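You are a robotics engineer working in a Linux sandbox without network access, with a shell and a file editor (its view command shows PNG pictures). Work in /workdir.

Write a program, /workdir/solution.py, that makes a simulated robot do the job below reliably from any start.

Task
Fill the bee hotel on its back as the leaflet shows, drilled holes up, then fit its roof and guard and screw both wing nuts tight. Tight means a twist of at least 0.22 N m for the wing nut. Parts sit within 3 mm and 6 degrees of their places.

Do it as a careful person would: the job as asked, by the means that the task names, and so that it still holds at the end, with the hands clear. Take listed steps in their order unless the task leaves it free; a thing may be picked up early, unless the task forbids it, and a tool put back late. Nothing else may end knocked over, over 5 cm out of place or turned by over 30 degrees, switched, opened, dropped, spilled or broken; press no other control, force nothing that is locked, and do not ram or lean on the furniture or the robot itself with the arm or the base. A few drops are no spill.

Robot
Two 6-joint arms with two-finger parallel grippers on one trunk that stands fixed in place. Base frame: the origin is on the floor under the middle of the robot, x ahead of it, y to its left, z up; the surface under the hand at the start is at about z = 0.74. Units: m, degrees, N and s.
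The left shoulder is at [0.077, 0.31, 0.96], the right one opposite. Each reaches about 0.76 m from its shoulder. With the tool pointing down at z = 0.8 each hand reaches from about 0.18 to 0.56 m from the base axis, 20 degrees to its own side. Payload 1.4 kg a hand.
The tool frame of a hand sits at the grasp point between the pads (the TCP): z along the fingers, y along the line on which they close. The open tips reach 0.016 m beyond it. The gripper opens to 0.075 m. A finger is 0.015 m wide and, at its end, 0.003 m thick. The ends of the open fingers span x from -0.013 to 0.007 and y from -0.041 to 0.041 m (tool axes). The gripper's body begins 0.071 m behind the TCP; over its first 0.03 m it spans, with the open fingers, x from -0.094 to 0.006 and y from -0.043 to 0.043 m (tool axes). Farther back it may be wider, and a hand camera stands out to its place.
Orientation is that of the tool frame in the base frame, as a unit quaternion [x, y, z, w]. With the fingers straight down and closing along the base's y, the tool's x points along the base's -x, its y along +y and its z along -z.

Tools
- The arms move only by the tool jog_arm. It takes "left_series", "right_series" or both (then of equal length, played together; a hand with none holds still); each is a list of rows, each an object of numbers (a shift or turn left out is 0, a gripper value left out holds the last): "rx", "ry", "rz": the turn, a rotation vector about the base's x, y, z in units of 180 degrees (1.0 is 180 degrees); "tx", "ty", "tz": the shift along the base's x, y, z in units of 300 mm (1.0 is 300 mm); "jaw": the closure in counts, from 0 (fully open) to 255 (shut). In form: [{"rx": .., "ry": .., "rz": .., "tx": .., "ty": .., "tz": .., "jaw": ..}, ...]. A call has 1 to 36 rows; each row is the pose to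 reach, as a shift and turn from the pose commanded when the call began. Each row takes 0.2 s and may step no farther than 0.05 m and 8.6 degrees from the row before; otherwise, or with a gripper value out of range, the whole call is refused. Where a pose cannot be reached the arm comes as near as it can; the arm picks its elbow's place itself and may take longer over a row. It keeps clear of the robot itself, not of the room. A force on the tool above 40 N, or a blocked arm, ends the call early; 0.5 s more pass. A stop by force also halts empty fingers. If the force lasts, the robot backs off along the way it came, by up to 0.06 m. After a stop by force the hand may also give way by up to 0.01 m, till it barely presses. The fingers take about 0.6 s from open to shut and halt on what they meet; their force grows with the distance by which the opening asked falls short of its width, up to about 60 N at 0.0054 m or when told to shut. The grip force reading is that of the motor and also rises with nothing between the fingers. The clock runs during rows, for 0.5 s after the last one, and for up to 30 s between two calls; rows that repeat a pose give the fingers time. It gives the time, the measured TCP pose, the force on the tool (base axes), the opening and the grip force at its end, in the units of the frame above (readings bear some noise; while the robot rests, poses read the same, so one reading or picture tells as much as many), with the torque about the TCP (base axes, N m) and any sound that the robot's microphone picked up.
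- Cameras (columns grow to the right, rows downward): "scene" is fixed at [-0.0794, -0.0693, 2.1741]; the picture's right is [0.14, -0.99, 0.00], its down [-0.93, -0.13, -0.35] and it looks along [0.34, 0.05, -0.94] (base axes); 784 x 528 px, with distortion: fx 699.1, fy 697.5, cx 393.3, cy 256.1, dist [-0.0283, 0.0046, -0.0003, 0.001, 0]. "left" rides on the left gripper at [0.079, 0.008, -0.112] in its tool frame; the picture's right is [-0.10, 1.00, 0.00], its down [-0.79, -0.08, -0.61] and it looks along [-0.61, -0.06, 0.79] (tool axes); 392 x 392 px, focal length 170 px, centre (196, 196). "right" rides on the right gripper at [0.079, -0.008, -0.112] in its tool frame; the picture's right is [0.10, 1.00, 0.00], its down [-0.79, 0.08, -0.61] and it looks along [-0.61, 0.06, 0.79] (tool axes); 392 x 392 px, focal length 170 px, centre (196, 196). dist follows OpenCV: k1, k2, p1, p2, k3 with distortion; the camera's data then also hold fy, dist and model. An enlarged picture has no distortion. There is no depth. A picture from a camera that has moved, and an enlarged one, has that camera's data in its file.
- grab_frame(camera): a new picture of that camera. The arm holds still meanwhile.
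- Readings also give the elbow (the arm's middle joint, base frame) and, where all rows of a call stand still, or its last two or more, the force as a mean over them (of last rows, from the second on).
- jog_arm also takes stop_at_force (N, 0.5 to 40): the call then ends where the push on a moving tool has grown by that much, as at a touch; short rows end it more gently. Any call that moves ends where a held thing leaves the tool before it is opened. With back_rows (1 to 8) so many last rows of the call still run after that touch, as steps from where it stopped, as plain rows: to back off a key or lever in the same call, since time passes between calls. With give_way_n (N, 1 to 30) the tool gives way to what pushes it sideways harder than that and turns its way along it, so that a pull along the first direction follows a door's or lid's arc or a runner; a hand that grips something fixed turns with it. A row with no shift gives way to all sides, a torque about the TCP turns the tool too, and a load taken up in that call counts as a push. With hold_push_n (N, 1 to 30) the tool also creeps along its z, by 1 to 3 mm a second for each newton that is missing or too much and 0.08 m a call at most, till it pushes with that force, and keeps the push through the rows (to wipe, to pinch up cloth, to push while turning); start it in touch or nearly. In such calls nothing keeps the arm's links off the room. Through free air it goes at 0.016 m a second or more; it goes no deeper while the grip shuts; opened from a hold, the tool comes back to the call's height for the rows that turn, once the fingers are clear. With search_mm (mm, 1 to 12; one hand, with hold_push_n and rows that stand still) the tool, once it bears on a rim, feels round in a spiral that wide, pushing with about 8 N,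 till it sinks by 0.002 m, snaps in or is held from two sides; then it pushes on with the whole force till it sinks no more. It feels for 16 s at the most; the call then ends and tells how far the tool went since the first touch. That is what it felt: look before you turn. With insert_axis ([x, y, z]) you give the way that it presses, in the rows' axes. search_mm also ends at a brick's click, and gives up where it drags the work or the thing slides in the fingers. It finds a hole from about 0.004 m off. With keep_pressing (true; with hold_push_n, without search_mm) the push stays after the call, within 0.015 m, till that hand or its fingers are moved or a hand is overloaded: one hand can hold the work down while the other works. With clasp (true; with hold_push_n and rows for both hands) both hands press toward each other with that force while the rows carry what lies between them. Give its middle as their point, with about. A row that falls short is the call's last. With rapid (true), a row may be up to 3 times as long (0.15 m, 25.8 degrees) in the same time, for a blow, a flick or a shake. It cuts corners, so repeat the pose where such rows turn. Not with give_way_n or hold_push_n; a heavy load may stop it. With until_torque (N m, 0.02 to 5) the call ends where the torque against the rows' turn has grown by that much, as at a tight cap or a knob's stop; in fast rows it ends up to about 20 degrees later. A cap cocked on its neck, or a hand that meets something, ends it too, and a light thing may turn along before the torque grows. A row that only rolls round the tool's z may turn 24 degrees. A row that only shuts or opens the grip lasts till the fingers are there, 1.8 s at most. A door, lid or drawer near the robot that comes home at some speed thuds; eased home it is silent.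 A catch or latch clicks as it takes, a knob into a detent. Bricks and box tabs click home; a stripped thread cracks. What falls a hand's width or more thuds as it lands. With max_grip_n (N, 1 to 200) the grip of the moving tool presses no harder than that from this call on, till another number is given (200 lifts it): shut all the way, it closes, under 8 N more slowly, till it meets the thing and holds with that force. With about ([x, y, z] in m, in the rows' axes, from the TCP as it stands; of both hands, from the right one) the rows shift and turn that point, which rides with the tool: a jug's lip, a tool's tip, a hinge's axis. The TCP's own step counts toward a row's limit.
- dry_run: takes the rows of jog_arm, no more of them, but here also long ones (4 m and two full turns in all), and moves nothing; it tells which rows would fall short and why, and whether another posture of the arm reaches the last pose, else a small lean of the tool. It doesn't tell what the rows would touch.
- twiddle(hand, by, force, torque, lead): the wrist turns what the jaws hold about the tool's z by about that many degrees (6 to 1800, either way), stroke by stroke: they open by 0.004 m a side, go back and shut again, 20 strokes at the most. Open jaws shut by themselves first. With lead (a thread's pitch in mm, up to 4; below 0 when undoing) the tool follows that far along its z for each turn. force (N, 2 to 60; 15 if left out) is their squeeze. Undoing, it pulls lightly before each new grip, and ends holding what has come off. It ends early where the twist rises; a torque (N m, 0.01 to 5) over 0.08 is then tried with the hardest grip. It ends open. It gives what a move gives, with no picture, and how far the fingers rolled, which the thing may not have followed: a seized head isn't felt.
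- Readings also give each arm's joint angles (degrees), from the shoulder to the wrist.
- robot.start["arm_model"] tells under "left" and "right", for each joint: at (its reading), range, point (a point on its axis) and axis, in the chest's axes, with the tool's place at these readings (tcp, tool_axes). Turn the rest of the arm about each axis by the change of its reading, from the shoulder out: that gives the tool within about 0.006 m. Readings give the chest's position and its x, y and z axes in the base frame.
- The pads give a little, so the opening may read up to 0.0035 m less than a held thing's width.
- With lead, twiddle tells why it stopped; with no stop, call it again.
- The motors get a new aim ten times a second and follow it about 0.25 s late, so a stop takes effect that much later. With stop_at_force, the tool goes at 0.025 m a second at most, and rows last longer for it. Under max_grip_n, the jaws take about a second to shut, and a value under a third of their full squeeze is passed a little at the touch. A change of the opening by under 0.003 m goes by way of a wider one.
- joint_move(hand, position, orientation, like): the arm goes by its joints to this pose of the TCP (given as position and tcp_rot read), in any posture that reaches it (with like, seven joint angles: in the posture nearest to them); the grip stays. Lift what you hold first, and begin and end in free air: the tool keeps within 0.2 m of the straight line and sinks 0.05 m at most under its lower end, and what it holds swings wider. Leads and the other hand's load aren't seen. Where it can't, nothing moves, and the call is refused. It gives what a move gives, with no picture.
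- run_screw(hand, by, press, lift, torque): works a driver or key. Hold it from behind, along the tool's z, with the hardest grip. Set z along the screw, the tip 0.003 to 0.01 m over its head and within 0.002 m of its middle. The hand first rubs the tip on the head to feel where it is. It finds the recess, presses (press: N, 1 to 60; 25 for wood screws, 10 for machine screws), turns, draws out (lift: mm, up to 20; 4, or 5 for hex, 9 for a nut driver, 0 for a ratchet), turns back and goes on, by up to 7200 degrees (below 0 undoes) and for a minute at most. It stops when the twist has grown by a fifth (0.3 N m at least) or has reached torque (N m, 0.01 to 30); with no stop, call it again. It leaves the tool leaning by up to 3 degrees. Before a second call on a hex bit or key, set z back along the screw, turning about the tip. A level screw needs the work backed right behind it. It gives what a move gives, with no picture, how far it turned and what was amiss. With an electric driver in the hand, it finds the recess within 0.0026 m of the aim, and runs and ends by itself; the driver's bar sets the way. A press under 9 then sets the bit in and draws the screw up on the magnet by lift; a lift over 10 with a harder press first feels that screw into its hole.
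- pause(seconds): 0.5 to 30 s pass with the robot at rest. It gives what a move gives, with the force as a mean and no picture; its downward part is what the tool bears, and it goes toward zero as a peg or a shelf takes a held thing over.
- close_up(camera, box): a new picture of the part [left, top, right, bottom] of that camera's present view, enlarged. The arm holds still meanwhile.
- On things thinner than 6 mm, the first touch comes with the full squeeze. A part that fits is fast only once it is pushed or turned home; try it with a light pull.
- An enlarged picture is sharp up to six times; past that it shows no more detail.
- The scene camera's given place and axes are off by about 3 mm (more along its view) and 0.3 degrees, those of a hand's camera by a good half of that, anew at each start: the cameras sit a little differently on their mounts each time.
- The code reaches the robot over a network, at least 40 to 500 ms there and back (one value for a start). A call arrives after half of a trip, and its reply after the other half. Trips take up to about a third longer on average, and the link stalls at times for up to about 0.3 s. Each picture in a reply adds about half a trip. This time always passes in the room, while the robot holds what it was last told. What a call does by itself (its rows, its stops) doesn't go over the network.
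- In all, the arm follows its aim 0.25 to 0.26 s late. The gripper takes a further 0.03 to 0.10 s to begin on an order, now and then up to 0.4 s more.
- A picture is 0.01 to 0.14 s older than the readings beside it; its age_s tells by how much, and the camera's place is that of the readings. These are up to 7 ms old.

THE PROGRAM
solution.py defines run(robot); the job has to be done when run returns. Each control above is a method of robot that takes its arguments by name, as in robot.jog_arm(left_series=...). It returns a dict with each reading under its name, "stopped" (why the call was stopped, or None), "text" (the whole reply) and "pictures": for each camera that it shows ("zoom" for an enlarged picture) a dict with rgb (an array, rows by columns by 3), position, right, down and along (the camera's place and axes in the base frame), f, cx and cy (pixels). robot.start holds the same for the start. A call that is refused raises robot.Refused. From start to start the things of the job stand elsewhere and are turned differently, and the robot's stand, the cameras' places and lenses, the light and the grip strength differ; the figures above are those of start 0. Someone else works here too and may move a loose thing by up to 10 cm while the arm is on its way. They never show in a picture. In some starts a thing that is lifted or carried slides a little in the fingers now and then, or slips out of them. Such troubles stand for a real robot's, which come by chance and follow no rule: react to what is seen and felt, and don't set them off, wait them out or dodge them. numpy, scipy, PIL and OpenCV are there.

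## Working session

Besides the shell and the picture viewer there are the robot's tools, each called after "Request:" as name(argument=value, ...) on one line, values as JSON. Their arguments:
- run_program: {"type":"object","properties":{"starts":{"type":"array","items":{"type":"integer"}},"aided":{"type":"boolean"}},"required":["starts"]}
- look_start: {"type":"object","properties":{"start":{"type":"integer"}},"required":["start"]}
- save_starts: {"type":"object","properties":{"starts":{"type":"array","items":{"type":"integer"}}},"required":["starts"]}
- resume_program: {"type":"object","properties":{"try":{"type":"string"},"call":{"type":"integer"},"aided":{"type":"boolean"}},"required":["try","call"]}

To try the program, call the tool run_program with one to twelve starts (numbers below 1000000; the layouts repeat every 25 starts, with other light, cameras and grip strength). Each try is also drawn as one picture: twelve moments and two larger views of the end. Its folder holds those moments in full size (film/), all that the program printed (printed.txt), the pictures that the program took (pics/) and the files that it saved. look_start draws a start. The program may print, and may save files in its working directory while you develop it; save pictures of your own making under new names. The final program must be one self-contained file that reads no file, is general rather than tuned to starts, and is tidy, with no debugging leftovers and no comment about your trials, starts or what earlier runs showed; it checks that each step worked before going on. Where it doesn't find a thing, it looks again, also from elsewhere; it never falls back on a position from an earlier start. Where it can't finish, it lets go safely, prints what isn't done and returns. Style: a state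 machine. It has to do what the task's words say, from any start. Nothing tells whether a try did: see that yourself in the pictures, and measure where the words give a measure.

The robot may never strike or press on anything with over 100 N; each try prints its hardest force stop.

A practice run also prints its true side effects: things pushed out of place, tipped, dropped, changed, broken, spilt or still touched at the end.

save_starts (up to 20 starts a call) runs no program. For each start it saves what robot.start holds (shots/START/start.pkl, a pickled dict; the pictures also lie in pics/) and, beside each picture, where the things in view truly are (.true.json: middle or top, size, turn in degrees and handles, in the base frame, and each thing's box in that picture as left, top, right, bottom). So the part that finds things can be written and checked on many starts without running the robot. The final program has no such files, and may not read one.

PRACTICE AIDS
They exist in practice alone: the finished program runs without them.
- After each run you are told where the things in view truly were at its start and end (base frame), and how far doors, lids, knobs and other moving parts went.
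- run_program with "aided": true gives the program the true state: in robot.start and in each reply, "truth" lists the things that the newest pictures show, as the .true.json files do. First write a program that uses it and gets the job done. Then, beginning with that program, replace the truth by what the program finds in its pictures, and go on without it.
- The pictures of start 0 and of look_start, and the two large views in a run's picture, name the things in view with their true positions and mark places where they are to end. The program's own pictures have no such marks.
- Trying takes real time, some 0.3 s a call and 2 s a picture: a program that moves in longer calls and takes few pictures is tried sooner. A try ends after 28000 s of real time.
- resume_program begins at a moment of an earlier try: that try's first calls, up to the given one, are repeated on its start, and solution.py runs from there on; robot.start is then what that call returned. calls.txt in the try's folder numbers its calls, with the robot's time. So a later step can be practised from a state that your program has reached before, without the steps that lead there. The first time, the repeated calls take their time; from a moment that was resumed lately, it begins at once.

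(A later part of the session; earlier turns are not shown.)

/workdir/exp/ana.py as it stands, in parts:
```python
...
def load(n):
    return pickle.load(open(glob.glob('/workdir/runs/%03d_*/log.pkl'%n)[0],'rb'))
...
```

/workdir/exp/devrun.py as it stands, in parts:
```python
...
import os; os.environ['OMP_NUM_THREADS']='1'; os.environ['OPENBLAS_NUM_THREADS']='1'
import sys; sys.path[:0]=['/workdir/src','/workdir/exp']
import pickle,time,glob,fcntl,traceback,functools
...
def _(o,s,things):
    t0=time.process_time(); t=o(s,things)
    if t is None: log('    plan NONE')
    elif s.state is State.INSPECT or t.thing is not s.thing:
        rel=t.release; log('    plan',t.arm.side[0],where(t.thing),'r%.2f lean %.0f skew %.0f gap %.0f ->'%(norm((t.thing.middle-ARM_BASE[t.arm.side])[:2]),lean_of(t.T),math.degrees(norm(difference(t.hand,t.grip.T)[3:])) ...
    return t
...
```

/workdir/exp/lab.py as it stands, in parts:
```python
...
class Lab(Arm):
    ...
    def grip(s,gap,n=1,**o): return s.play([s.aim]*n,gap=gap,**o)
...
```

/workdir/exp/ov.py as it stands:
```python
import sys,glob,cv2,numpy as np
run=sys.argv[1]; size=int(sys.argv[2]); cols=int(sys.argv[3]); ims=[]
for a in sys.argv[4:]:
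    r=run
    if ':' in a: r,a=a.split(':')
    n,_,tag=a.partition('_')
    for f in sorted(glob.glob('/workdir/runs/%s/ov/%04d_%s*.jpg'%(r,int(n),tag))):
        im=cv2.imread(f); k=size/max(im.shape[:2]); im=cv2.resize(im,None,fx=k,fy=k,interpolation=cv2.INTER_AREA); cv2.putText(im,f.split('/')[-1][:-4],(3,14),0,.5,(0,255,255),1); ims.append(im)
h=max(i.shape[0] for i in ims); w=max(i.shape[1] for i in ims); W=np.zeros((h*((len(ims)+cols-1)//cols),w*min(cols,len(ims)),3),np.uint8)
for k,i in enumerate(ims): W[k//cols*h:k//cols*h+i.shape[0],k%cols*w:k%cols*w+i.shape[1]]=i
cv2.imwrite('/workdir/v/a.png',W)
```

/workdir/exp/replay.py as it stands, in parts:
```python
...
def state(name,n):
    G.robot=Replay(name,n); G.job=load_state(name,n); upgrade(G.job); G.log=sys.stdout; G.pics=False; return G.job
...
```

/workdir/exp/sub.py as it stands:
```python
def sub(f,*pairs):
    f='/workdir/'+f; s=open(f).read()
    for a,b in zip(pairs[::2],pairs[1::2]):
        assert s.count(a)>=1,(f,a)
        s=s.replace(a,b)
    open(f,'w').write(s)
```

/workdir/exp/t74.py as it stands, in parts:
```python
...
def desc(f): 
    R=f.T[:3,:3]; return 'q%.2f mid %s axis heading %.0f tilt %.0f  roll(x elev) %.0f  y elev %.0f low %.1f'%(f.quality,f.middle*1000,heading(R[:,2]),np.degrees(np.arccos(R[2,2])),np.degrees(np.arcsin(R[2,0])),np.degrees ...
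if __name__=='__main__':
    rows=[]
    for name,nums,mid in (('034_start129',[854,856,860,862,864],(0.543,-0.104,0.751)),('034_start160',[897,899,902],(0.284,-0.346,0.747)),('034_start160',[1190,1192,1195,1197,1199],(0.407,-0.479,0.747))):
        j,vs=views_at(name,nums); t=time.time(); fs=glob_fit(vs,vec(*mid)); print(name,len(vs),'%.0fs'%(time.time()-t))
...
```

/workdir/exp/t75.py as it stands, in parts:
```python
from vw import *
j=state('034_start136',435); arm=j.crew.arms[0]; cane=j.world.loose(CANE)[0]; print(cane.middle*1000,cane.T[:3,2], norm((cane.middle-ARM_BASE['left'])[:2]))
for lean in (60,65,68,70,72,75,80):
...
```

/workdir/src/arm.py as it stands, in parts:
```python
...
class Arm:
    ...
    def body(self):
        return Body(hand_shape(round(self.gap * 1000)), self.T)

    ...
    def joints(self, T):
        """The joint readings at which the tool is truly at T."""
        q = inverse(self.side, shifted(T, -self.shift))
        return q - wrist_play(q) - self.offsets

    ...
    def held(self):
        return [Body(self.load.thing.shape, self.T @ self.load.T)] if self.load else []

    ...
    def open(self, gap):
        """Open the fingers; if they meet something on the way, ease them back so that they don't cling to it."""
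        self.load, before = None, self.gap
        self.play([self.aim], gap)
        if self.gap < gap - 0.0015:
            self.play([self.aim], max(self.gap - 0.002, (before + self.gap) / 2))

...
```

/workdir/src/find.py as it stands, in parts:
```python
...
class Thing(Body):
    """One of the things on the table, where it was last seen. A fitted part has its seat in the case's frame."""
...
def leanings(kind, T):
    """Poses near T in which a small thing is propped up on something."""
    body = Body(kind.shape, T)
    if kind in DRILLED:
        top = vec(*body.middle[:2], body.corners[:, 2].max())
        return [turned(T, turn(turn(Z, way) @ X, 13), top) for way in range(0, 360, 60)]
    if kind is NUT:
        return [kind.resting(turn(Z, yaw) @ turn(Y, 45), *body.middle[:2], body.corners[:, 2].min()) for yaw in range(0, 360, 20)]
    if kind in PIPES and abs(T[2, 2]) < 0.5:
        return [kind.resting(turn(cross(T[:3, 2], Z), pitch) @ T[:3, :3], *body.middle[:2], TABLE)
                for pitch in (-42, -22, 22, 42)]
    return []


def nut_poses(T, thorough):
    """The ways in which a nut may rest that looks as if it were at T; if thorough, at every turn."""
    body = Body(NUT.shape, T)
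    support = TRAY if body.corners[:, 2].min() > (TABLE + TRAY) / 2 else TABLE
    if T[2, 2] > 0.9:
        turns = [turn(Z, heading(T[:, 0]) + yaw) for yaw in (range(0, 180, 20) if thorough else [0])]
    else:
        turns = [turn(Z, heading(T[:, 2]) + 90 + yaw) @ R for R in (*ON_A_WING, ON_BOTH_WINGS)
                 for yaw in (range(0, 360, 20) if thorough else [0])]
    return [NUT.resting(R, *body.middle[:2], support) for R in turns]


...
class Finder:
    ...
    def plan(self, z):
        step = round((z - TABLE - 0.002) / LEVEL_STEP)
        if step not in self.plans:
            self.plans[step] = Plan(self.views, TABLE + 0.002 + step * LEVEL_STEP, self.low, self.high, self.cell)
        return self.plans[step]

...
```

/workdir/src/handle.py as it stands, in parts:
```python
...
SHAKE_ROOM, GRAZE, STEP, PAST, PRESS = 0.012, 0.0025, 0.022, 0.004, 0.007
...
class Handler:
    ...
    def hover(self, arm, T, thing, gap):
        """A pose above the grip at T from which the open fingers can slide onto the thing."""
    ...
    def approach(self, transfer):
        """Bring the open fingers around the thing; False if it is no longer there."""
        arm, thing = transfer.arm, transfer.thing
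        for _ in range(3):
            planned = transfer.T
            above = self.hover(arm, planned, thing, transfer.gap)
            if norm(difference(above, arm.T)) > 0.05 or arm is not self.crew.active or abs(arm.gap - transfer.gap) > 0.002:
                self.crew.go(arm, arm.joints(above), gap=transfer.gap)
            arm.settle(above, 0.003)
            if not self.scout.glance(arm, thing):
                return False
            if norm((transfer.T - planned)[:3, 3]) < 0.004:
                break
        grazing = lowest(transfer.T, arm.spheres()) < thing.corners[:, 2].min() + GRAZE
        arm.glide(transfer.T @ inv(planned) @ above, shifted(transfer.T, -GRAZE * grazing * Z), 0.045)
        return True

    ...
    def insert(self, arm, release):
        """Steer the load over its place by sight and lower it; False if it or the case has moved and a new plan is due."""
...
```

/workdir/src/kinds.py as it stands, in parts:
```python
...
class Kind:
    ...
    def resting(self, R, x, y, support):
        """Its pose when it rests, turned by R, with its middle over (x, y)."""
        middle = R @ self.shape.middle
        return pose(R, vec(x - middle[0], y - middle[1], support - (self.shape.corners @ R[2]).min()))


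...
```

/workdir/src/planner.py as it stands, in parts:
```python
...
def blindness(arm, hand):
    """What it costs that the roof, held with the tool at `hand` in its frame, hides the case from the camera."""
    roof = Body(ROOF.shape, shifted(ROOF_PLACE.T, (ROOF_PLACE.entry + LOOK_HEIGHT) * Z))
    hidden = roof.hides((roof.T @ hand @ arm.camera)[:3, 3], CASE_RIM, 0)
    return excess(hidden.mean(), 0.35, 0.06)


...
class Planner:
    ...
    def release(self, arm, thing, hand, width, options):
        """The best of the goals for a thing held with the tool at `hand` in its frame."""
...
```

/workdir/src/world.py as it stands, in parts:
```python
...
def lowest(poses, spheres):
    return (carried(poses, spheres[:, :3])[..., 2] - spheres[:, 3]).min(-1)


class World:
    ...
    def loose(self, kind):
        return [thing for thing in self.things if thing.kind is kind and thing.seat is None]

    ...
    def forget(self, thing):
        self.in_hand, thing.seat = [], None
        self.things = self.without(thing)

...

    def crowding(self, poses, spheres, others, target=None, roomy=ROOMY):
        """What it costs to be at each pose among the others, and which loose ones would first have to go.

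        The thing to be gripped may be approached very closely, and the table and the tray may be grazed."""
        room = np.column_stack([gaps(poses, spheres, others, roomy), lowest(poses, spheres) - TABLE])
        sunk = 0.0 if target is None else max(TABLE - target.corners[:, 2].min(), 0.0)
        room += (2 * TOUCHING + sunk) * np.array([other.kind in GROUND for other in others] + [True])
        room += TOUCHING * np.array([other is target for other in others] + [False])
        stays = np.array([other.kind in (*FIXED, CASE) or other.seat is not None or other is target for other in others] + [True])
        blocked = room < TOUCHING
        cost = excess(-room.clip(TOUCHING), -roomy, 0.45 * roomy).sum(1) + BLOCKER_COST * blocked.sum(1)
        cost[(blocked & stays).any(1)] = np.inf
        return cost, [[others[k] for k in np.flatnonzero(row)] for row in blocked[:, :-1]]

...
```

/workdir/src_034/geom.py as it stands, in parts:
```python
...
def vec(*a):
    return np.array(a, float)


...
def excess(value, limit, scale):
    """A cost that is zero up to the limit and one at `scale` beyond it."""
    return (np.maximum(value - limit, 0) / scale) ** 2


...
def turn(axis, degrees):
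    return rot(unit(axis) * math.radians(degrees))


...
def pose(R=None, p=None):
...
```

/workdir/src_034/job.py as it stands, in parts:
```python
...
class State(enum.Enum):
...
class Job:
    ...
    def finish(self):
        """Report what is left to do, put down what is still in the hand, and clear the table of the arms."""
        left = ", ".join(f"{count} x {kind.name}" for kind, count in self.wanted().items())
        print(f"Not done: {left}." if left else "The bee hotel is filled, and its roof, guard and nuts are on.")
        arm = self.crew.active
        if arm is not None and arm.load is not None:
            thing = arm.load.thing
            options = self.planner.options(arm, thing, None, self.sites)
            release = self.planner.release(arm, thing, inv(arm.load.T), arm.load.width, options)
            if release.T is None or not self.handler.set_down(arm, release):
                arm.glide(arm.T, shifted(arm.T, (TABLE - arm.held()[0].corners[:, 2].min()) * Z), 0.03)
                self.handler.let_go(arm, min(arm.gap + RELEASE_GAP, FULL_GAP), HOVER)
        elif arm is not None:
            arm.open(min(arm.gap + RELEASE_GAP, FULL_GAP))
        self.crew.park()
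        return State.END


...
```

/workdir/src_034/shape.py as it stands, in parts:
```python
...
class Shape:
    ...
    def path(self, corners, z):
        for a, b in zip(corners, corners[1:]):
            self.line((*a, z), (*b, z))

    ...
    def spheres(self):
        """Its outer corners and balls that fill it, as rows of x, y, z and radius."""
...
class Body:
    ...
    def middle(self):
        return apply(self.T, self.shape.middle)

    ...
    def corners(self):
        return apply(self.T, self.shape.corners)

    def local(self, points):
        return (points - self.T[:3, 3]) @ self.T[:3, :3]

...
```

```bash
cd /workdir; cat > /tmp/e2.py <<'E'
import sys; sys.path.insert(0,'/workdir/exp')
from sub import sub
sub('src/find.py','''    support = TRAY if body.corners[:, 2].min() > (TABLE + TRAY) / 2 else TABLE
''','','NUT.resting(R, *body.middle[:2], support)','NUT.resting(R, *body.middle[:2], body.bottom)',
'*body.middle[:2], body.corners[:, 2].min()) for','*body.middle[:2], body.bottom) for')
sub('src/handle.py','thing.corners[:, 2].min() + GRAZE','thing.bottom + GRAZE')
sub('src/job.py','arm.held()[0].corners[:, 2].min()','arm.held()[0].bottom')
sub('src/world.py','''        sunk = 0.0 if target is None else max(TABLE - target.corners[:, 2].min(), 0.0)
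''','''        sunk = 0.0 if target is None else self.sunk(target)
''','''    def crowding(''','''    def sunk(self, thing):
        """How far a thing has been seen below what it rests on; the hand that saw it is off by as much."""
        foot = thing.corners[np.argmin(thing.corners[:, 2])]
        raised = any((np.abs(slab.local(foot)[:2]) < np.subtract(TRAY_HALF, 0.004)).all()
                     for slab in self.things if slab.kind in GROUND)
        return float(np.clip((TRAY if raised else TABLE) - thing.bottom, 0, 0.006))

    def crowding(''')
E
python /tmp/e2.py; sed -n 100,131p src/shape.py; grep -n "corners\[:, 2\]" src/*.py
```

```text
        """Where each line of sight first enters the thing: 0 at the eye, 1 at the point, inf if never."""
        at_eye = (self.planes[:, :3] @ eye + self.planes[:, 3] - grow)[:, None].astype(np.float32)
        slope = (self.planes[:, :3] @ (points - eye).T).astype(np.float32)
        slope[slope == 0] = 1e-12
        t = -at_eye / slope
        enter = np.maximum.reduceat(np.where(slope < 0, t, 0), self.starts)
        leave = np.minimum.reduceat(np.where(slope > 0, t, np.inf), self.starts)
        return np.where(enter < leave, enter, np.inf).min(0)


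class Body:
    """A shape at a pose."""

    def __init__(self, shape, T):
        self.shape, self.T = shape, T

    @property
    def middle(self):
        return apply(self.T, self.shape.middle)

    @property
    def corners(self):
        return apply(self.T, self.shape.corners)

    def local(self, points):
        return (points - self.T[:3, 3]) @ self.T[:3, :3]

    def distance(self, points):
        return self.shape.distance(self.local(points))

    def hides(self, eye, points, grow):
        return self.shape.entry(self.local(eye), self.local(points), grow) < 1
src/find.py:80:        top = vec(*body.middle[:2], body.corners[:, 2].max())
src/find.py:186:        top = vec(*guess.middle[:2], guess.corners[:, 2].max())
src/handle.py:21:        lift = thing.corners[:, 2].max() + SHAKE_ROOM - lowest(T, spheres[spheres[:, 2] > 0])
src/handle.py:135:        foot = load.thing.shape.corners[load.thing.shape.corners[:, 2] < 0.005]
src/world.py:110:        foot = thing.corners[np.argmin(thing.corners[:, 2])]
```

```bash
cd /workdir; cat > /tmp/e3.py <<'E'
import sys; sys.path.insert(0,'/workdir/exp')
from sub import sub
sub('src/shape.py','''    def local(self, points):
        return (points - self.T''','''    @property
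    def bottom(self):
        return self.corners[:, 2].min()

    @property
    def top(self):
        return self.corners[:, 2].max()

    def local(self, points):
        return (points - self.T''')
sub('src/find.py','body.corners[:, 2].max()','body.top','guess.corners[:, 2].max()','guess.top')
sub('src/handle.py','thing.corners[:, 2].max()','thing.top')
E
python /tmp/e3.py; cd exp; cat > t85.py <<'E'
from t74 import *
def show_plan(j,things=None):
    j.state=State.INSPECT; t=j.plan(things)
    if t is not None:
        a=t.arm; print('      q',a.joints(t.T),'low %.1f'%(1000*(lowest(t.T,a.spheres(t.gap))-t.thing.bottom)),'grip',t.thing.kind.grips.index(t.grip),'cost %.1f'%t.grip.cost,'rel q',a.joints(t.release.T@t.grip.T))
        try: h=j.handler.hover(a,t.T,t.thing,t.gap); print('      hover q',a.joints(h),(h-t.T)[:3,3]*1000)
        except Setback as e: print('      hover',e)
    return t
if __name__=='__main__':
    j=state('034_start136',435); print('cane'); show_plan(j)
    j=state('034_start128',min(int(l.split()[1]) for l in open('/workdir/runs/034_start128/log.txt') if l.startswith('CHOOSE') and '#15' in l)); print('roof'); show_plan(j)
    print(np.array([blindness(j.crew.arms[1],g.T) for g in ROOF.grips]).reshape(-1,9))
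    j=state('034_start129',762); print('nuts 129')
    for n in j.world.loose(NUT): j.world.forget(n)
    def at(R,mid): return pose(R,vec(*mid)-R@NUT.shape.middle)
    for R,mid in ((turn(Z,86)@turn(Y,46),(0.5435,-0.1015,0.7508)),(turn(Z,0)@ON_A_WING[0],(0.4448,-0.4237,0.7455))):
        n=Thing(NUT,at(R,mid)); j.world.things.append(n); print(desc(n)); show_plan(j,[n])
    j=state('034_start160',916); print('nuts 160',j.world.in_hand,j.crew.active.load)
    for n in j.world.loose(NUT): j.world.forget(n)
    for R,mid in ((turn(Z,-169+90)@ON_BOTH_WINGS,(0.2849,-0.3457,0.7442)),(turn(Z,169+90)@ON_A_WING[1],(0.4072,-0.4795,0.7454))):
        n=Thing(NUT,at(R,mid)); j.world.things.append(n); print(desc(n)); show_plan(j,[n])
E
python t85.py
```

```text
cane
    plan l bamboo cane (0.807 0.222 0.764) yaw -0 tilt 1 r0.75 lean 70 skew 28 gap 40 -> spot (0.34 0.54) yaw 60 tilt 0 lean 68 cost 41.6 0.1s
      q [ 5.6 86.8 31.  -7.3 96.2 34.4] low 7.1 grip 154 cost 5.0 rel q [-29.1  31.9 157.4 -73.4 115.1  15. ]
      hover q [ 4.2 79.5 39.3 -8.4 94.9 33.9] [-3.8 14.2 29. ]
roof
    plan r roof (0.615 -0.409 0.784) yaw 173 tilt 1 r0.57 lean 24 skew 14 gap 31 -> place lean 20 cost 15.3 0.2s
      q [ -9.8  63.3  44.3  44.5  90.7 -35.3] low 63.8 grip 5 cost 1.0 rel q [ 48.4  17.3 119.7  36.5 108.8  78.9]
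      hover q [ -9.   60.9  40.6  50.5  91.1 -34.5] [-3.2  8.5 36.1]
[[  0.    0.    0.    0.    0.4   6.3  41.7 117.4 117.4]
 [  0.    0.    0.    0.    0.    0.    0.    0.    0. ]
 [  0.    0.    0.    0.    0.    3.5  23.  117.4 117.4]
 [  0.    0.    0.    0.    0.    0.    0.    0.    0. ]
 [  0.    0.    0.    0.    0.    1.1  14.1 117.4 117.4]
 [  0.    0.    0.    0.    0.    0.    0.    0.    0. ]
 [  0.    0.    0.    0.    0.2   6.3  27.1 117.4 117.4]
 [  0.    0.    0.    0.    0.    0.    0.    0.    0. ]
 [  0.    0.    0.    0.    0.    0.7  17.4 117.4 117.4]
 [  0.    0.    0.    0.    0.    0.    0.    0.    0. ]
 [  0.    0.    0.    0.    0.    0.2   7.3 100.  117.4]
 [  0.    0.    0.    0.    0.    0.    0.    0.    0. ]]
nuts 129
q1.00 mid [ 543.5 -101.5  750.8] axis heading 86 tilt 46  roll(x elev) -46  y elev 0 low -1.8
    plan l wing nut (0.543 -0.102 0.751) yaw 86 tilt 46 r0.63 lean 48 skew 14 gap 36 -> place lean 1 cost 10.8 0.1s
      q [ 33.5  73.7  48.5  23.6  60.4 -42.1] low 1.8 grip 6 cost 0.0 rel q [ 43.6  50.1  64.2  71.5  89.9 105.9]
      hover q [ 34.   65.9  52.   27.6  60.8 -41.6] [-8.7 -0.9 51.5]
q1.00 mid [ 444.8 -423.7  745.5] axis heading -90 tilt 90  roll(x elev) -18  y elev 72 low -1.6
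    plan r wing nut (0.445 -0.424 0.746) yaw -0 tilt 90 r0.40 lean 20 skew 0 gap 57 -> spot (0.32 -0.56) yaw 30 tilt 22 lean 49 cost 18.1 0.2s
      q [-31.6  57.5  77.3  54.3  71.9  57.5] low -0.4 grip 68 cost 2.0 rel q [-51.7  26.2 149.8 -46.6  77.3   0.1]
      hover q [-31.6  54.4  76.7  58.1  71.9  57.5] [ 0.   0.  26.6]
nuts 160 [] None
q1.00 mid [ 284.9 -345.7  744.2] axis heading -169 tilt 122  roll(x elev) 0  y elev 58 low -2.6
    plan r wing nut (0.285 -0.346 0.744) yaw -79 tilt 122 r0.23 lean 2 skew 0 gap 57 -> spot (0.38 -0.52) yaw -125 tilt 107 lean 13 cost 27.4 0.6s
      q [ -8.4  23.5 135.3  21.4  88.7 -17.9] low 1.5 grip 27 cost 2.0 rel q [-34.3  61.5  66.7  67.3  89.3   2.2]
      hover q [ -8.4  17.7 133.9  28.6  88.7 -17.9] [ 0.   0.  28.8]
q1.00 mid [ 407.2 -479.5  745.4] axis heading 169 tilt 90  roll(x elev) 18  y elev 72 low -1.7
    plan r wing nut (0.407 -0.479 0.745) yaw -101 tilt 90 r0.39 lean 40 skew 0 gap 57 -> spot (0.32 -0.53) yaw 180 tilt 12 lean 39 cost 16.5 0.3s
      q [-31.2  30.3 135.5 -22.   76.3 -14.1] low -0.0 grip 97 cost 2.0 rel q [-58.8  61.8  78.3  67.9  59.1  42.5]
      hover q [-31.2  24.5 135.  -15.7  76.3 -14.1] [ 0.   0.  26.3]
```

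```bash
cd /workdir; grep -l "r0.7[3-9]" runs/*/log.txt | tr '\n' ' '; grep -h -A7 "plan.* r0.7[2-9]" runs/03*/log.txt runs/02[78]*/log.txt | cut -c1-200 | head -60; grep -n "#15" -A3 runs/032_start103/log.txt | cut -c1-220 | head -50; python - <<'E'
import json
d=json.load(open('/workdir/shots/36/pics/000_scene.true.json')) if __import__('os').path.exists('/workdir/shots/36/pics/000_scene.true.json') else None
import glob
print(glob.glob('/workdir/shots/11/pics/*'))
E
```

```text
runs/027_start56/log.txt runs/034_start136/log.txt     plan l bamboo cane (0.802 0.225 0.769) yaw 0 tilt 0 r0.75 lean 68 skew 28 gap 40 -> spot (0.39 0.54) yaw 30 tilt 0 lean 65 cost 42.6 0.1s
INSPECT 431 t770 cpu65 #7
    again 435 q1.03 2 [ 4.2 -2.3 -4.2  1.   0.4 -0.1]
    plan NONE
CHOOSE 435 t779 cpu65 #7
    plan NONE
SURVEY 435 t779 cpu65 #7
    jump 481 right [-0.4 -0.  -0.   0.1  0.2 -0. ]
--
    plan l bamboo cane (0.797 0.224 0.769) yaw -0 tilt 0 r0.74 lean 68 skew 28 gap 40 -> spot (0.38 0.13) yaw -45 tilt 0 lean 65 cost 33.5 0.1s
INSPECT 703 t1069 cpu139 #7
    again 708 q1.03 2 [ 9.1 -1.6 -4.6  1.   0.5 -0. ]
    plan NONE
CHOOSE 708 t1108 cpu140 #7
    plan NONE
SURVEY 708 t1108 cpu140 #7
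    again 797 q0.89 66 [ 0.1 -0.   0.3  0.1  0.1 -0. ]
--
    plan l birch log (0.780 0.273 0.769) yaw 0 tilt 0 r0.72 lean 65 skew 0 gap 72 -> spot (0.45 0.32) yaw 0 tilt 0 lean 65 cost 18.7 0.1s
INSPECT 676 t1515 cpu80 #14
    again 680 q0.86 2 [-0.3  0.   0.7 -0.   0.3  0.1]
    plan l birch log (0.779 0.273 0.769) yaw 0 tilt 0 r0.72 lean 65 skew 0 gap 72 -> spot (0.45 0.32) yaw 0 tilt 0 lean 65 cost 18.9 0.1s
PICK 680 t1525 cpu80 #14
    glance 683 q0.66 [-1.8 -0.2  1.6  0.2 -0.3 -0. ]
    grasp 686 [ 0.9 -0.8  4.9 -0.1 -0.6 -0. ] gap 49.2 of 50.0 sag [-0.   0.2 -0.5  0.1  0.   0.1]
CARRY 686 t1539 cpu80 #14
    hotel 675 q0.85 [-0.7 -0.1 -0.1  0.1  0.1 -0.1] load q0.76 [-0.1  0.5 -0.3 -0.1 -3.1  0.2] SLID 
CHOOSE 693 t1554 cpu80 #14
    plan l birch log (0.457 0.325 0.777) yaw 0 tilt 0 r0.40 lean 5 skew 0 gap 72 -> place lean 5 cost 2.6 0.2s
--
    plan l birch log (0.779 0.271 0.768) yaw 0 tilt 0 r0.72 lean 61 skew 14 gap 72 -> spot (0.37 0.53) yaw 30 tilt 0 lean 60 cost 21.5 0.3s
INSPECT 201 t422 cpu105 #14
    again 205 q0.83 2 [-1.1  0.5  0.6  0.   0.1  0. ]
    plan l birch log (0.778 0.272 0.769) yaw 0 tilt 0 r0.72 lean 61 skew 14 gap 72 -> spot (0.37 0.53) yaw 30 tilt 0 lean 60 cost 21.4 0.2s
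PICK 205 t434 cpu105 #14
    glance 208 q0.66 [ 1.5 -2.5  0.4  0.3 -0.   0. ]
      ! 211 stopped in row 3 (left hand): the held thing left the tool; the commanded pose is now the measured one
    grasp 212 [ 0.9 -1.6  2.8 -0.2 -0.3  0. ] gap 5.0 of 50.0 sag [ 0.1 -0.1 -0.3  0.2  0.   0.2]
  SETBACK 212 Slip the birch log left the fingers
RECOVER 212 t451 cpu106 #14
SEARCH 214 t456 cpu106 #14
--
    plan l birch log (0.786 0.287 0.769) yaw 0 tilt 0 r0.73 lean 65 skew 0 gap 72 -> spot (0.37 0.53) yaw 45 tilt 0 lean 65 cost 21.2 0.2s
INSPECT 222 t476 cpu108 #14
    again 226 q0.90 2 [-0.2 -0.4  0.5  0.   0.3 -0.2]
    plan l birch log (0.785 0.287 0.770) yaw -0 tilt 0 r0.73 lean 65 skew 0 gap 72 -> spot (0.37 0.53) yaw 45 tilt 0 lean 65 cost 21.4 0.2s
PICK 226 t486 cpu108 #14
    glance 229 q0.77 [-1.6  0.6  0.6  0.3 -0.8 -0.1]
    grasp 232 [-0.9 -1.7 -2.2 -0.1  0.3 -0.2] gap 48.6 of 50.0 sag [-0.   0.1 -0.7  0.4  0.1  0.1]
CARRY 232 t499 cpu108 #14
    hotel 200 q0.86 [-0.1 -0.4  0.5  0.1  0.1  0.1] load q0.73 [-0.5  0.2  0.5 -0.1 -0.   0.2]  
CHOOSE 239 t516 cpu108 #14
INSPECT 239 t516 cpu109 #14
--
    plan l birch log (0.779 0.272 0.769) yaw 0 tilt 0 r0.72 lean 60 skew 0 gap 72 -> spot (0.45 0.32) yaw 0 tilt 0 lean 60 cost 18.1 0.2s
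INSPECT 589 t1088 cpu83 #14
    again 593 q0.83 2 [-3.6  1.4  0.3 -0.1 -0.2  0.1]
    plan l birch log (0.776 0.273 0.769) yaw 0 tilt 0 r0.72 lean 60 skew 0 gap 72 -> spot (0.45 0.32) yaw 0 tilt 0 lean 60 cost 17.0 0.2s
PICK 593 t1096 cpu83 #14
    glance 597 q0.63 [ 0.4 -2.3  1.2  0.3  0.3  0. ]
283:CHOOSE 634 t1341 cpu94 #15
284-    plan r roof (0.614 -0.410 0.784) yaw 173 tilt 1 r0.56 lean 24 skew 14 gap 31 -> place lean 20 cost 9.3 0.0s
285:INSPECT 634 t1341 cpu94 #15
286-    again 639 q0.89 2 [-0.9 -0.7  0.7 -0.4  0.1  0.1]
287-    plan r roof (0.613 -0.411 0.785) yaw 173 tilt 1 r0.56 lean 24 skew 14 gap 31 -> place lean 20 cost 9.3 0.0s
288:PICK 639 t1355 cpu94 #15
289-    glance 642 q0.83 [ 1.  -0.5  2.7  0.1  0.3  0.2]
290-    grasp 647 [ 0.8  0.7  3.  -0.3 -0.3  0.1] gap 9.3 of 9.2 sag [-0.  -0.2  0.4 -0.2  0.1 -0. ]
291:CARRY 647 t1374 cpu94 #15
292-    hotel 650 q0.45 [ 1.4  2.6 -2.2  0.3  0.1  0.5]
293-    again 656 q0.46 3 [ 1.1  1.5 -1.1  0.5  0.2 -0. ]
294:CARRY 656 t1402 cpu95 #15
295-    hotel 659 q0.45 [-0.7  1.3 -0.5 -0.2 -0.2  0.1]
296-    again 665 q0.47 3 [ 0.2 -0.1  0.5  0.2  0.1  0.1]
297:CARRY 665 t1431 cpu97 #15
298-    hotel 668 q0.46 [-0.4  1.  -0.8 -0.4 -0.1 -0. ]
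299-    again 674 q0.46 3 [-0.   0.1  0.3  0.  -0.   0. ]
300:CARRY 674 t1461 cpu98 #15
301-    hotel 677 q0.45 [-0.6  0.7 -1.  -0.3 -0.2 -0.2]
302-    again 683 q0.47 3 [-0.2 -0.1 -0.8 -0.2  0.  -0.1]
303:CARRY 683 t1490 cpu100 #15
304-    hotel 686 q0.47 [-1.   1.8  0.   0.  -0.2 -0.1]
305-    again 692 q0.46 3 [-0.2  0.3  0.4  0.1  0.   0.1]
306:CARRY 692 t1520 cpu101 #15
307-    hotel 695 q0.45 [-1.   1.8 -0.5 -0.4 -0.3 -0.4]
308-    again 701 q0.47 3 [ 0.3 -0.  -0.6 -0.2 -0.1 -0.1]
309:CARRY 701 t1549 cpu102 #15
310-    hotel 704 q0.47 [-0.6  0.9 -0.4 -0.1 -0.1  0.3]
311-    again 710 q0.46 3 [-0.  -0.2  0.1  0.1  0.  -0. ]
312:CARRY 710 t1578 cpu104 #15
313-    side q0.91 [-0.8 -3.   0.4 -0.  -0.5  0. ] across 0.86
314-    hotel 713 q0.59 [ 1.3  1.6 -1.7 -0.2  0.1 -0. ] both q0.58 [ 5.7  0.5 -5.  -0.3  7.5  0.3] SLID foot [ 4.3  6.  97.1]
315:CARRY 717 t1603 cpu105 #15
316-    hotel 719 q0.40 [-1.7  0.   0.9  0.  -0.2  0.3]
317-    again 725 q0.47 3 [-1.5 -1.3  1.2  0.2  0.1  0.1]
318:CARRY 725 t1626 cpu107 #15
319-    hotel 728 q0.47 [-0.6  1.6  0.2 -0.2 -0.3  0.1]
320-    again 734 q0.47 3 [-0.  -0.2  0.6  0.1 -0.   0. ]
321:CARRY 734 t1656 cpu108 #15
322-    hotel 737 q0.45 [-0.1  1.3 -0.6 -0.3 -0.3  0.1]
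323-    again 743 q0.46 3 [-0.1  0.1  0.4  0.  -0.1  0.1]
324:CARRY 743 t1686 cpu110 #15
325-    hotel 746 q0.49 [-0.2  1.4 -0.9 -0.3 -0.3 -0.2]
326-    again 752 q0.47 3 [ 0.2  0.   0.1  0.  -0.  -0. ]
327:CARRY 752 t1716 cpu111 #15
328-    hotel 755 q0.46 [ 0.2  0.9 -1.  -0.4 -0.2 -0.1]
329-    again 761 q0.47 3 [-0.1 -0.4  0.3 -0.  -0.  -0. ]
330:CARRY 761 t1746 cpu113 #15
331-    hotel 764 q0.47 [-9.2  5.3 -3.6 -0.3 -0.1  0.1]
332-    again 770 q0.47 3 [ 0.1  0.1 -0.9 -0.2 -0.  -0.1]
['/workdir/shots/11/pics/000_scene.png', '/workdir/shots/11/pics/000_left.json', '/workdir/shots/11/pics/000_left.png', '/workdir/shots/11/pics/000_scene.json', '/workdir/shots/11/pics/000_scene.true.json', '/workdir/shots/11/pics/000_right.true.json', '/workdir/shots/11/pics/000_right.png', '/workdir/shots/11/pics/000_left.true.json', '/workdir/shots/11/pics/000_right.json']
```

```bash
cd /workdir; python exp/ov.py 032_start103 330 3 650_hotel 656_again0 656_again1 656_again2 713_hotel 717_load 2>&1 | tail -3; ls runs/032_start103/ov | sed -n '/065[0-9]/p' | tr '\n' ' '; tail -5 runs/032_start103/log.txt | cut -c1-200; python - <<'E'
import json
d=json.load(open('/workdir/shots/11/pics/000_scene.true.json'))
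for t in (d if isinstance(d,list) else d.get('things',d)):
    print(str(t)[:200])
E
```

```text
0650_hotel.jpg 0656_again0.jpg 0656_again1.jpg 0656_again2.jpg 0659_hotel.jpg VERIFY 1121 t2743 cpu135 #18
    hotel 1123 q0.84 [-0.3 -3.1 -0.2 -0.1 -0.1 -0.8]
    part 1124 q0.63 [  0.2   0.8   0.7  -0.6  -0.  107.9]
FINISH 1124 t2744 cpu135 #19
END 1126 t2752 cpu135 ['271612']
{'name': 'hotel case', 'centre': [0.387, -0.061, 0.787], 'size': [0.17, 0.157, 0.094], 'yaw': -171.0, 'tilt': 0, 'foot_top_z': [0.74, 0.834], 'box': [380, 200, 474, 285]}
{'name': 'long divider', 'centre': [0.605, 0.29, 0.777], 'size': [0.147, 0.008, 0.058], 'yaw': -90.0, 'tilt': 0, 'foot_top_z': [0.748, 0.806], 'box': [211, 182, 280, 217]}
{'name': 'short divider', 'centre': [0.55, 0.29, 0.777], 'size': [0.125, 0.008, 0.058], 'yaw': -90.0, 'tilt': 0, 'foot_top_z': [0.748, 0.806], 'box': [224, 209, 271, 237]}
{'name': 'bamboo cane', 'centre': [0.803, 0.216, 0.769], 'size': [0.018, 0.018, 0.058], 'yaw': -138.0, 'tilt': 0, 'foot_top_z': [0.74, 0.798], 'box': [244, 105, 256, 122]}
{'name': 'bamboo cane', 'centre': [0.387, 0.131, 0.777], 'size': [0.018, 0.018, 0.058], 'yaw': 13.0, 'tilt': 0, 'foot_top_z': [0.748, 0.806], 'box': [343, 256, 353, 270]}
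{'name': 'bamboo cane', 'centre': [0.576, 0.037, 0.769], 'size': [0.018, 0.018, 0.058], 'yaw': 102.0, 'tilt': 0, 'foot_top_z': [0.74, 0.798], 'box': [353, 164, 362, 181]}
{'name': 'bamboo cane', 'centre': [0.472, 0.462, 0.769], 'size': [0.018, 0.018, 0.058], 'yaw': 123.0, 'tilt': 0, 'foot_top_z': [0.74, 0.798], 'box': [183, 275, 199, 289]}
{'name': 'bamboo cane', 'centre': [0.332, 0.274, 0.777], 'size': [0.018, 0.018, 0.058], 'yaw': 179.0, 'tilt': 0, 'foot_top_z': [0.748, 0.806]}
{'name': 'bamboo cane', 'centre': [0.422, 0.159, 0.777], 'size': [0.018, 0.018, 0.058], 'yaw': -6.0, 'tilt': 0, 'foot_top_z': [0.748, 0.806]}
{'name': 'nesting tube', 'centre': [0.299, 0.209, 0.769], 'size': [0.024, 0.024, 0.058], 'yaw': 102.0, 'tilt': 0, 'foot_top_z': [0.74, 0.798], 'box': [324, 306, 335, 321]}
{'name': 'nesting tube', 'centre': [0.437, 0.374, 0.777], 'size': [0.024, 0.024, 0.058], 'yaw': 143.0, 'tilt': 0, 'foot_top_z': [0.748, 0.806], 'box': [225, 274, 242, 290]}
{'name': 'nesting tube', 'centre': [0.519, -0.006, 0.769], 'size': [0.024, 0.024, 0.058], 'yaw': -16.0, 'tilt': 0, 'foot_top_z': [0.74, 0.798], 'box': [379, 179, 390, 198]}
{'name': 'nesting tube', 'centre': [0.366, 0.445, 0.769], 'size': [0.024, 0.024, 0.058], 'yaw': 56.0, 'tilt': 0, 'foot_top_z': [0.74, 0.798], 'box': [205, 317, 222, 332]}
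{'name': 'drilled block', 'centre': [0.553, 0.112, 0.777], 'size': [0.029, 0.051, 0.058], 'yaw': 164.0, 'tilt': 0, 'foot_top_z': [0.748, 0.806], 'box': [316, 181, 343, 204]}
{'name': 'drilled block', 'centre': [0.495, 0.402, 0.775], 'size': [0.029, 0.051, 0.058], 'yaw': -178.0, 'tilt': 16, 'foot_top_z': [0.74, 0.81], 'box': [195, 250, 232, 275]}
{'name': 'birch log', 'centre': [0.66, 0.205, 0.773], 'size': [0.05, 0.05, 0.058], 'yaw': -91.0, 'tilt': 11, 'foot_top_z': [0.74, 0.806], 'box': [261, 149, 288, 181]}
```

```bash
cd /workdir; python - <<'E'
import cv2,numpy as np
a=[cv2.resize(cv2.imread('runs/032_start103/ov/'+f),(490,490)) for f in ('0650_hotel.jpg','0713_hotel.jpg')]
cv2.imwrite('v/a.png',np.hstack(a))
E
```

```text
(no output)
```

View /workdir/v/a.png

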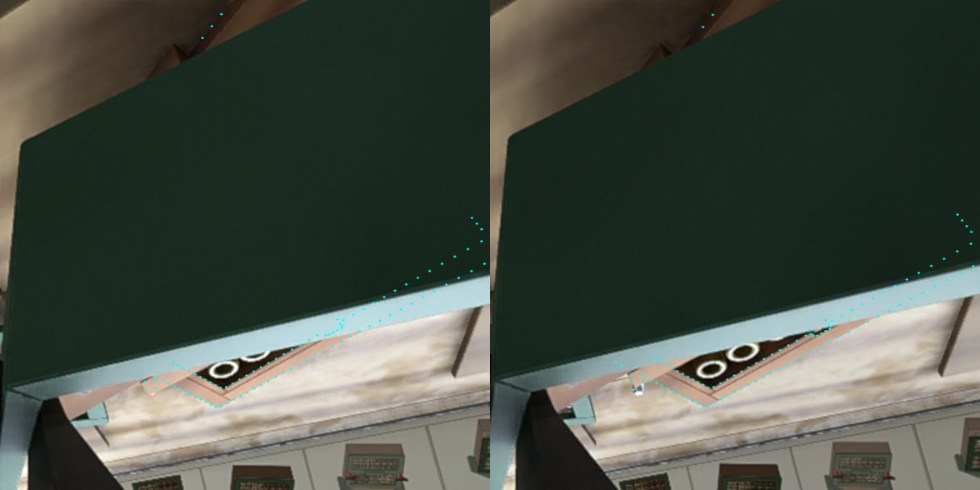

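```bash
cd /workdir; python - <<'E'
import sys; sys.path.insert(0,'/workdir/exp')
from sub import sub
sub('src/planner.py','CASE_RIM, 0)','CASE_RIM, 0.006)','excess(hidden.mean(), 0.35, 0.06)','excess(hidden.mean(), 0.45, 0.04)')
E
cd exp; cat > t86.py <<'E'
from t85 import *
for name in ('034_start128','032_start103','034_start155','034_start95','032_start42','032_start38','031_start12','034_start63'):
    j=state(name,min(int(l.split()[1]) for l in open('/workdir/runs/%s/log.txt'%name) if l.startswith('CHOOSE') and '#15' in l)); print(name); show_plan(j)
print(np.array([blindness(j.crew.arms[1],g.T) for g in ROOF.grips]).reshape(-1,9))
E
python t86.py
```

```text
034_start128
    plan r roof (0.615 -0.409 0.784) yaw 173 tilt 1 r0.57 lean 20 skew 0 gap 31 -> spot (0.34 -0.58) yaw 150 tilt 0 lean 20 cost 20.3 0.2s
      q [-12.3  57.1  54.2  46.4  97.1  19.8] low 67.8 grip 68 cost 1.0 rel q [-52.4  23.1 113.2  19.7  91.    3.4]
      hover q [-12.2  56.3  48.5  53.   97.2  19.8] [ 0.2  0.2 32.1]
032_start103
    plan r roof (0.614 -0.410 0.784) yaw 173 tilt 1 r0.56 lean 20 skew 0 gap 31 -> spot (0.34 -0.58) yaw 150 tilt 0 lean 20 cost 20.4 0.2s
      q [-12.3  56.8  54.9  46.1  97.1  19.7] low 67.8 grip 68 cost 1.0 rel q [-52.2  23.1 113.2  19.8  90.9   3.4]
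      hover q [-12.3  55.9  49.2  52.7  97.1  19.7] [ 0.2  0.2 32. ]
034_start155
    plan r roof (0.652 -0.330 0.784) yaw -39 tilt 6 r0.59 lean 24 skew 0 gap 31 -> place lean 30 cost 7.1 0.0s
      q [ 3.1 60.8 48.1 47.9 99.4  9. ] low 76.4 grip 51 cost 2.2 rel q [ 51.4  18.9 121.4  15.8  74.9 -36. ]
      hover q [ 3.3 60.4 40.  56.4 99.5  9.1] [ 0.2  1.  38.5]
034_start95
    plan r roof (0.627 -0.276 0.783) yaw -140 tilt 9 r0.57 lean 22 skew 0 gap 31 -> place lean 29 cost 5.8 0.0s
      q [ -2.4  61.3  47.1  47.   80.2 -10.6] low 70.1 grip 69 cost 1.0 rel q [ 38.2  33.8  98.2  16.6  77.6 -21.1]
      hover q [ -2.9  58.5  42.1  54.9  80.  -11.2] [-6.2 -5.  45.7]
032_start42
    plan r roof (0.681 -0.392 0.785) yaw 175 tilt 1 r0.63 lean 30 skew 0 gap 31 -> place lean 30 cost 7.3 0.0s
      q [ -6.4  60.   51.8  39.8 103.3  23. ] low 67.9 grip 105 cost 2.2 rel q [ 25.3  45.3  78.9  29.7  72.6 -33.3]
      hover q [ -6.4  59.   46.3  46.3 103.3  23.1] [ 0.2  0.3 32.1]
032_start38
    plan r guard (0.416 -0.199 0.767) yaw 18 tilt 4 r0.37 lean 4 skew 0 gap 33 -> spot (0.40 -0.29) yaw 0 tilt 0 lean 0 cost 18.2 0.3s
      q [14.4 40.1 96.8 40.  84.9 -4.4] low 16.3 grip 2 cost 0.0 rel q [  1.8  37.6 103.6  36.9  89.2   1.2]
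      hover q [14.1 37.1 95.  44.8 84.9 -4.6] [ 0.6 -1.9 26.7]
031_start12
    plan r roof (0.660 -0.366 0.787) yaw 2 tilt 4 r0.60 lean 26 skew 0 gap 31 -> place lean 30 cost 8.1 0.0s
      q [ -9.4  62.9  43.9  53.5  72.1 -36.8] low 76.4 grip 51 cost 2.2 rel q [ 33.9  12.8 128.8  35.9  59.4 -84.5]
      hover q [-10.   60.9  39.5  60.   71.9 -37.3] [-5.3 -4.2 36. ]
034_start63
    plan r guard (0.416 -0.199 0.767) yaw 18 tilt 4 r0.37 lean 4 skew 0 gap 33 -> spot (0.40 -0.29) yaw 0 tilt 0 lean 0 cost 18.2 0.3s
      q [14.4 40.  96.8 40.2 84.9 -4.2] low 16.1 grip 2 cost 0.0 rel q [  1.7  37.5 103.7  36.9  89.2   1.4]
      hover q [14.1 37.1 95.  45.  84.9 -4.4] [ 0.6 -1.9 26.7]
[[  0.    0.    0.    0.    3.5  28.2 164.2 189.1 189.1]
 [  0.    0.    0.    0.    0.    0.    0.    0.    0. ]
 [  0.    0.    0.    0.    0.   14.1 112.9 189.1 189.1]
 [  0.    0.    0.    0.    0.    0.    0.    0.    0. ]
 [  0.    0.    0.    0.    0.    7.9  61.  189.1 189.1]
 [  0.    0.    0.    0.    0.    0.    0.    0.    0. ]
 [  0.    0.    0.    0.    0.   19.1 133.7 189.1 189.1]
 [  0.    0.    0.    0.    0.    0.    0.    0.    0. ]
 [  0.    0.    0.    0.    0.    7.9  61.  189.1 189.1]
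 [  0.    0.    0.    0.    0.    0.    0.    0.    0. ]
 [  0.    0.    0.    0.    0.    0.9  35.3 189.1 189.1]
 [  0.    0.    0.    0.    0.    0.    0.    0.    0. ]]
```

```bash
cd /workdir; cat exp/inject.py
```

```text
from devrun import *
done=set()
@wrap_(Job,'choose')
def _(o,s):
    if 'cut' not in done:
        done.add('cut'); s.places=[PLACES[k] for k in (0,1,2,8,14,15)]
    return o(s)
@wrap_(Handler,'lower')
def _(o,s,arm,place,line,top,goal):
    c=s.world.one(CASE); k=place.kind
    def off(x,y): return lambda h: shifted(line(h),c.T[:3,:3]@vec(x,y,0)/1000)
    if k in done: return o(s,arm,place,line,top,goal)
    done.add(k); rng=np.random.default_rng(os.getpid())
    if k in PIPES:
        a=rng.uniform(0,6.28); l=off(4*math.cos(a),4*math.sin(a)); arm.glide(line(top),l(top),.02); arm.glide(l(top),l(.024),.025,rest=False); log('    INJECT hooked'); return True
    if k is LOG: log('    INJECT log'); return o(s,arm,place,off(rng.choice([-4.5,4.5]),0),top,goal)
    if k is ROOF:
        for x,y in ((2.5,1),(-2.5,1),(0,2.5),(4,0.5),(-4,0.5)):
            l=off(x,y); arm.settle(l(top),.01,1); log('    INJECT roof',x,y)
            if o(s,arm,place,l,top,.04): arm.push(0); arm.glide(arm.T,shifted(arm.T,(line(top)-arm.T)[2,3]*Z),.025)
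            arm.settle(line(top),.01,1); s.scout.see_hotel(arm); log('    ',G.hotel)
        arm.settle(line(top),.01,1)
    return o(s,arm,place,line,top,goal)
```

```bash
cd /workdir; grep -H "SETBACK.*Slip" runs/0{27,28,29,30,31,32,33,34}*/log.txt 2>/dev/null | cut -c1-120; for f in runs/0{28,31,32,34}*/log.txt; do awk -v f=$f '/^[A-Z]+ [0-9]/{st=$1} /SETBACK.*Slip/{print f, st, $0; n=6} n>0&&/found/{print "       ", substr($0,1,200); n=0} n>0{n--}' $f; done; ls -d runs/0{27,28,31,32,34}_* | wc -l
```

```text
runs/027_start56/log.txt:  SETBACK 212 Slip the birch log left the fingers
runs/028_start10/log.txt:  SETBACK 628 Slip the roof left the fingers
runs/028_start4/log.txt:  SETBACK 227 Slip the bamboo cane left the fingers
runs/031_start16/log.txt:  SETBACK 596 Slip the drilled block left the fingers
runs/031_start16/log.txt:  SETBACK 669 Slip the birch log left the fingers
runs/031_start16/log.txt:  SETBACK 726 Slip the roof left the fingers
runs/031_start17/log.txt:  SETBACK 1203 Slip the wing nut left the fingers
runs/031_start17/log.txt:  SETBACK 1338 Slip the wing nut left the fingers
runs/031_start18/log.txt:  SETBACK 682 Slip the guard left the fingers
runs/032_start101/log.txt:  SETBACK 188 Slip the short divider left the fingers
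runs/032_start101/log.txt:  SETBACK 560 Slip the drilled block left the fingers
runs/032_start108/log.txt:  SETBACK 189 Slip the long divider left the fingers
runs/033_start67/log.txt:  SETBACK 154 Slip the bamboo cane left the fingers
runs/034_start125/log.txt:  SETBACK 395 Slip the bamboo cane left the fingers
runs/034_start125/log.txt:  SETBACK 597 Slip the drilled block left the fingers
runs/034_start136/log.txt:  SETBACK 402 Slip the birch log left the fingers
runs/034_start155/log.txt:  SETBACK 402 Slip the bamboo cane left the fingers
runs/028_start10/log.txt CARRY   SETBACK 628 Slip the roof left the fingers
            found  missing {'roof': 1} 2s
runs/028_start4/log.txt CARRY   SETBACK 227 Slip the bamboo cane left the fingers
            found cane(0.494 0.076 t90 q0.75) missing {} 0s
runs/031_start16/log.txt CARRY   SETBACK 596 Slip the drilled block left the fingers
            found block(0.467 0.373 t90 q0.89) missing {} 1s
runs/031_start16/log.txt PICK   SETBACK 669 Slip the birch log left the fingers
            found log(0.616 0.113 t1 q0.89) missing {} 1s
runs/031_start16/log.txt CARRY   SETBACK 726 Slip the roof left the fingers
            found roof(0.573 -0.492 t1 q0.85) missing {} 2s
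runs/031_start17/log.txt CARRY   SETBACK 1203 Slip the wing nut left the fingers
            found  missing {'wing nut': 1} 3s
runs/031_start17/log.txt CARRY   SETBACK 1338 Slip the wing nut left the fingers
            found  missing {'wing nut': 1} 5s
runs/031_start18/log.txt PICK   SETBACK 682 Slip the guard left the fingers
            found guard(0.368 -0.336 t1 q0.84) missing {} 3s
runs/032_start101/log.txt CARRY   SETBACK 188 Slip the short divider left the fingers
            found divider(0.501 0.389 t0 q0.91) missing {} 1s
runs/032_start101/log.txt PICK   SETBACK 560 Slip the drilled block left the fingers
            found block(0.332 0.541 t90 q0.86) missing {} 1s
runs/032_start108/log.txt PICK   SETBACK 189 Slip the long divider left the fingers
            found  missing {'long divider': 1} 2s
runs/034_start125/log.txt CARRY   SETBACK 395 Slip the bamboo cane left the fingers
            found cane(0.429 0.324 t0 q0.95) missing {} 0s
runs/034_start125/log.txt CARRY   SETBACK 597 Slip the drilled block left the fingers
            found  missing {'drilled block': 1} 2s
runs/034_start136/log.txt CARRY   SETBACK 402 Slip the birch log left the fingers
            found log(0.664 0.213 t10 q0.90) missing {} 0s
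runs/034_start155/log.txt CARRY   SETBACK 402 Slip the bamboo cane left the fingers
            found cane(0.565 0.521 t90 q0.73) missing {} 1s
60
```

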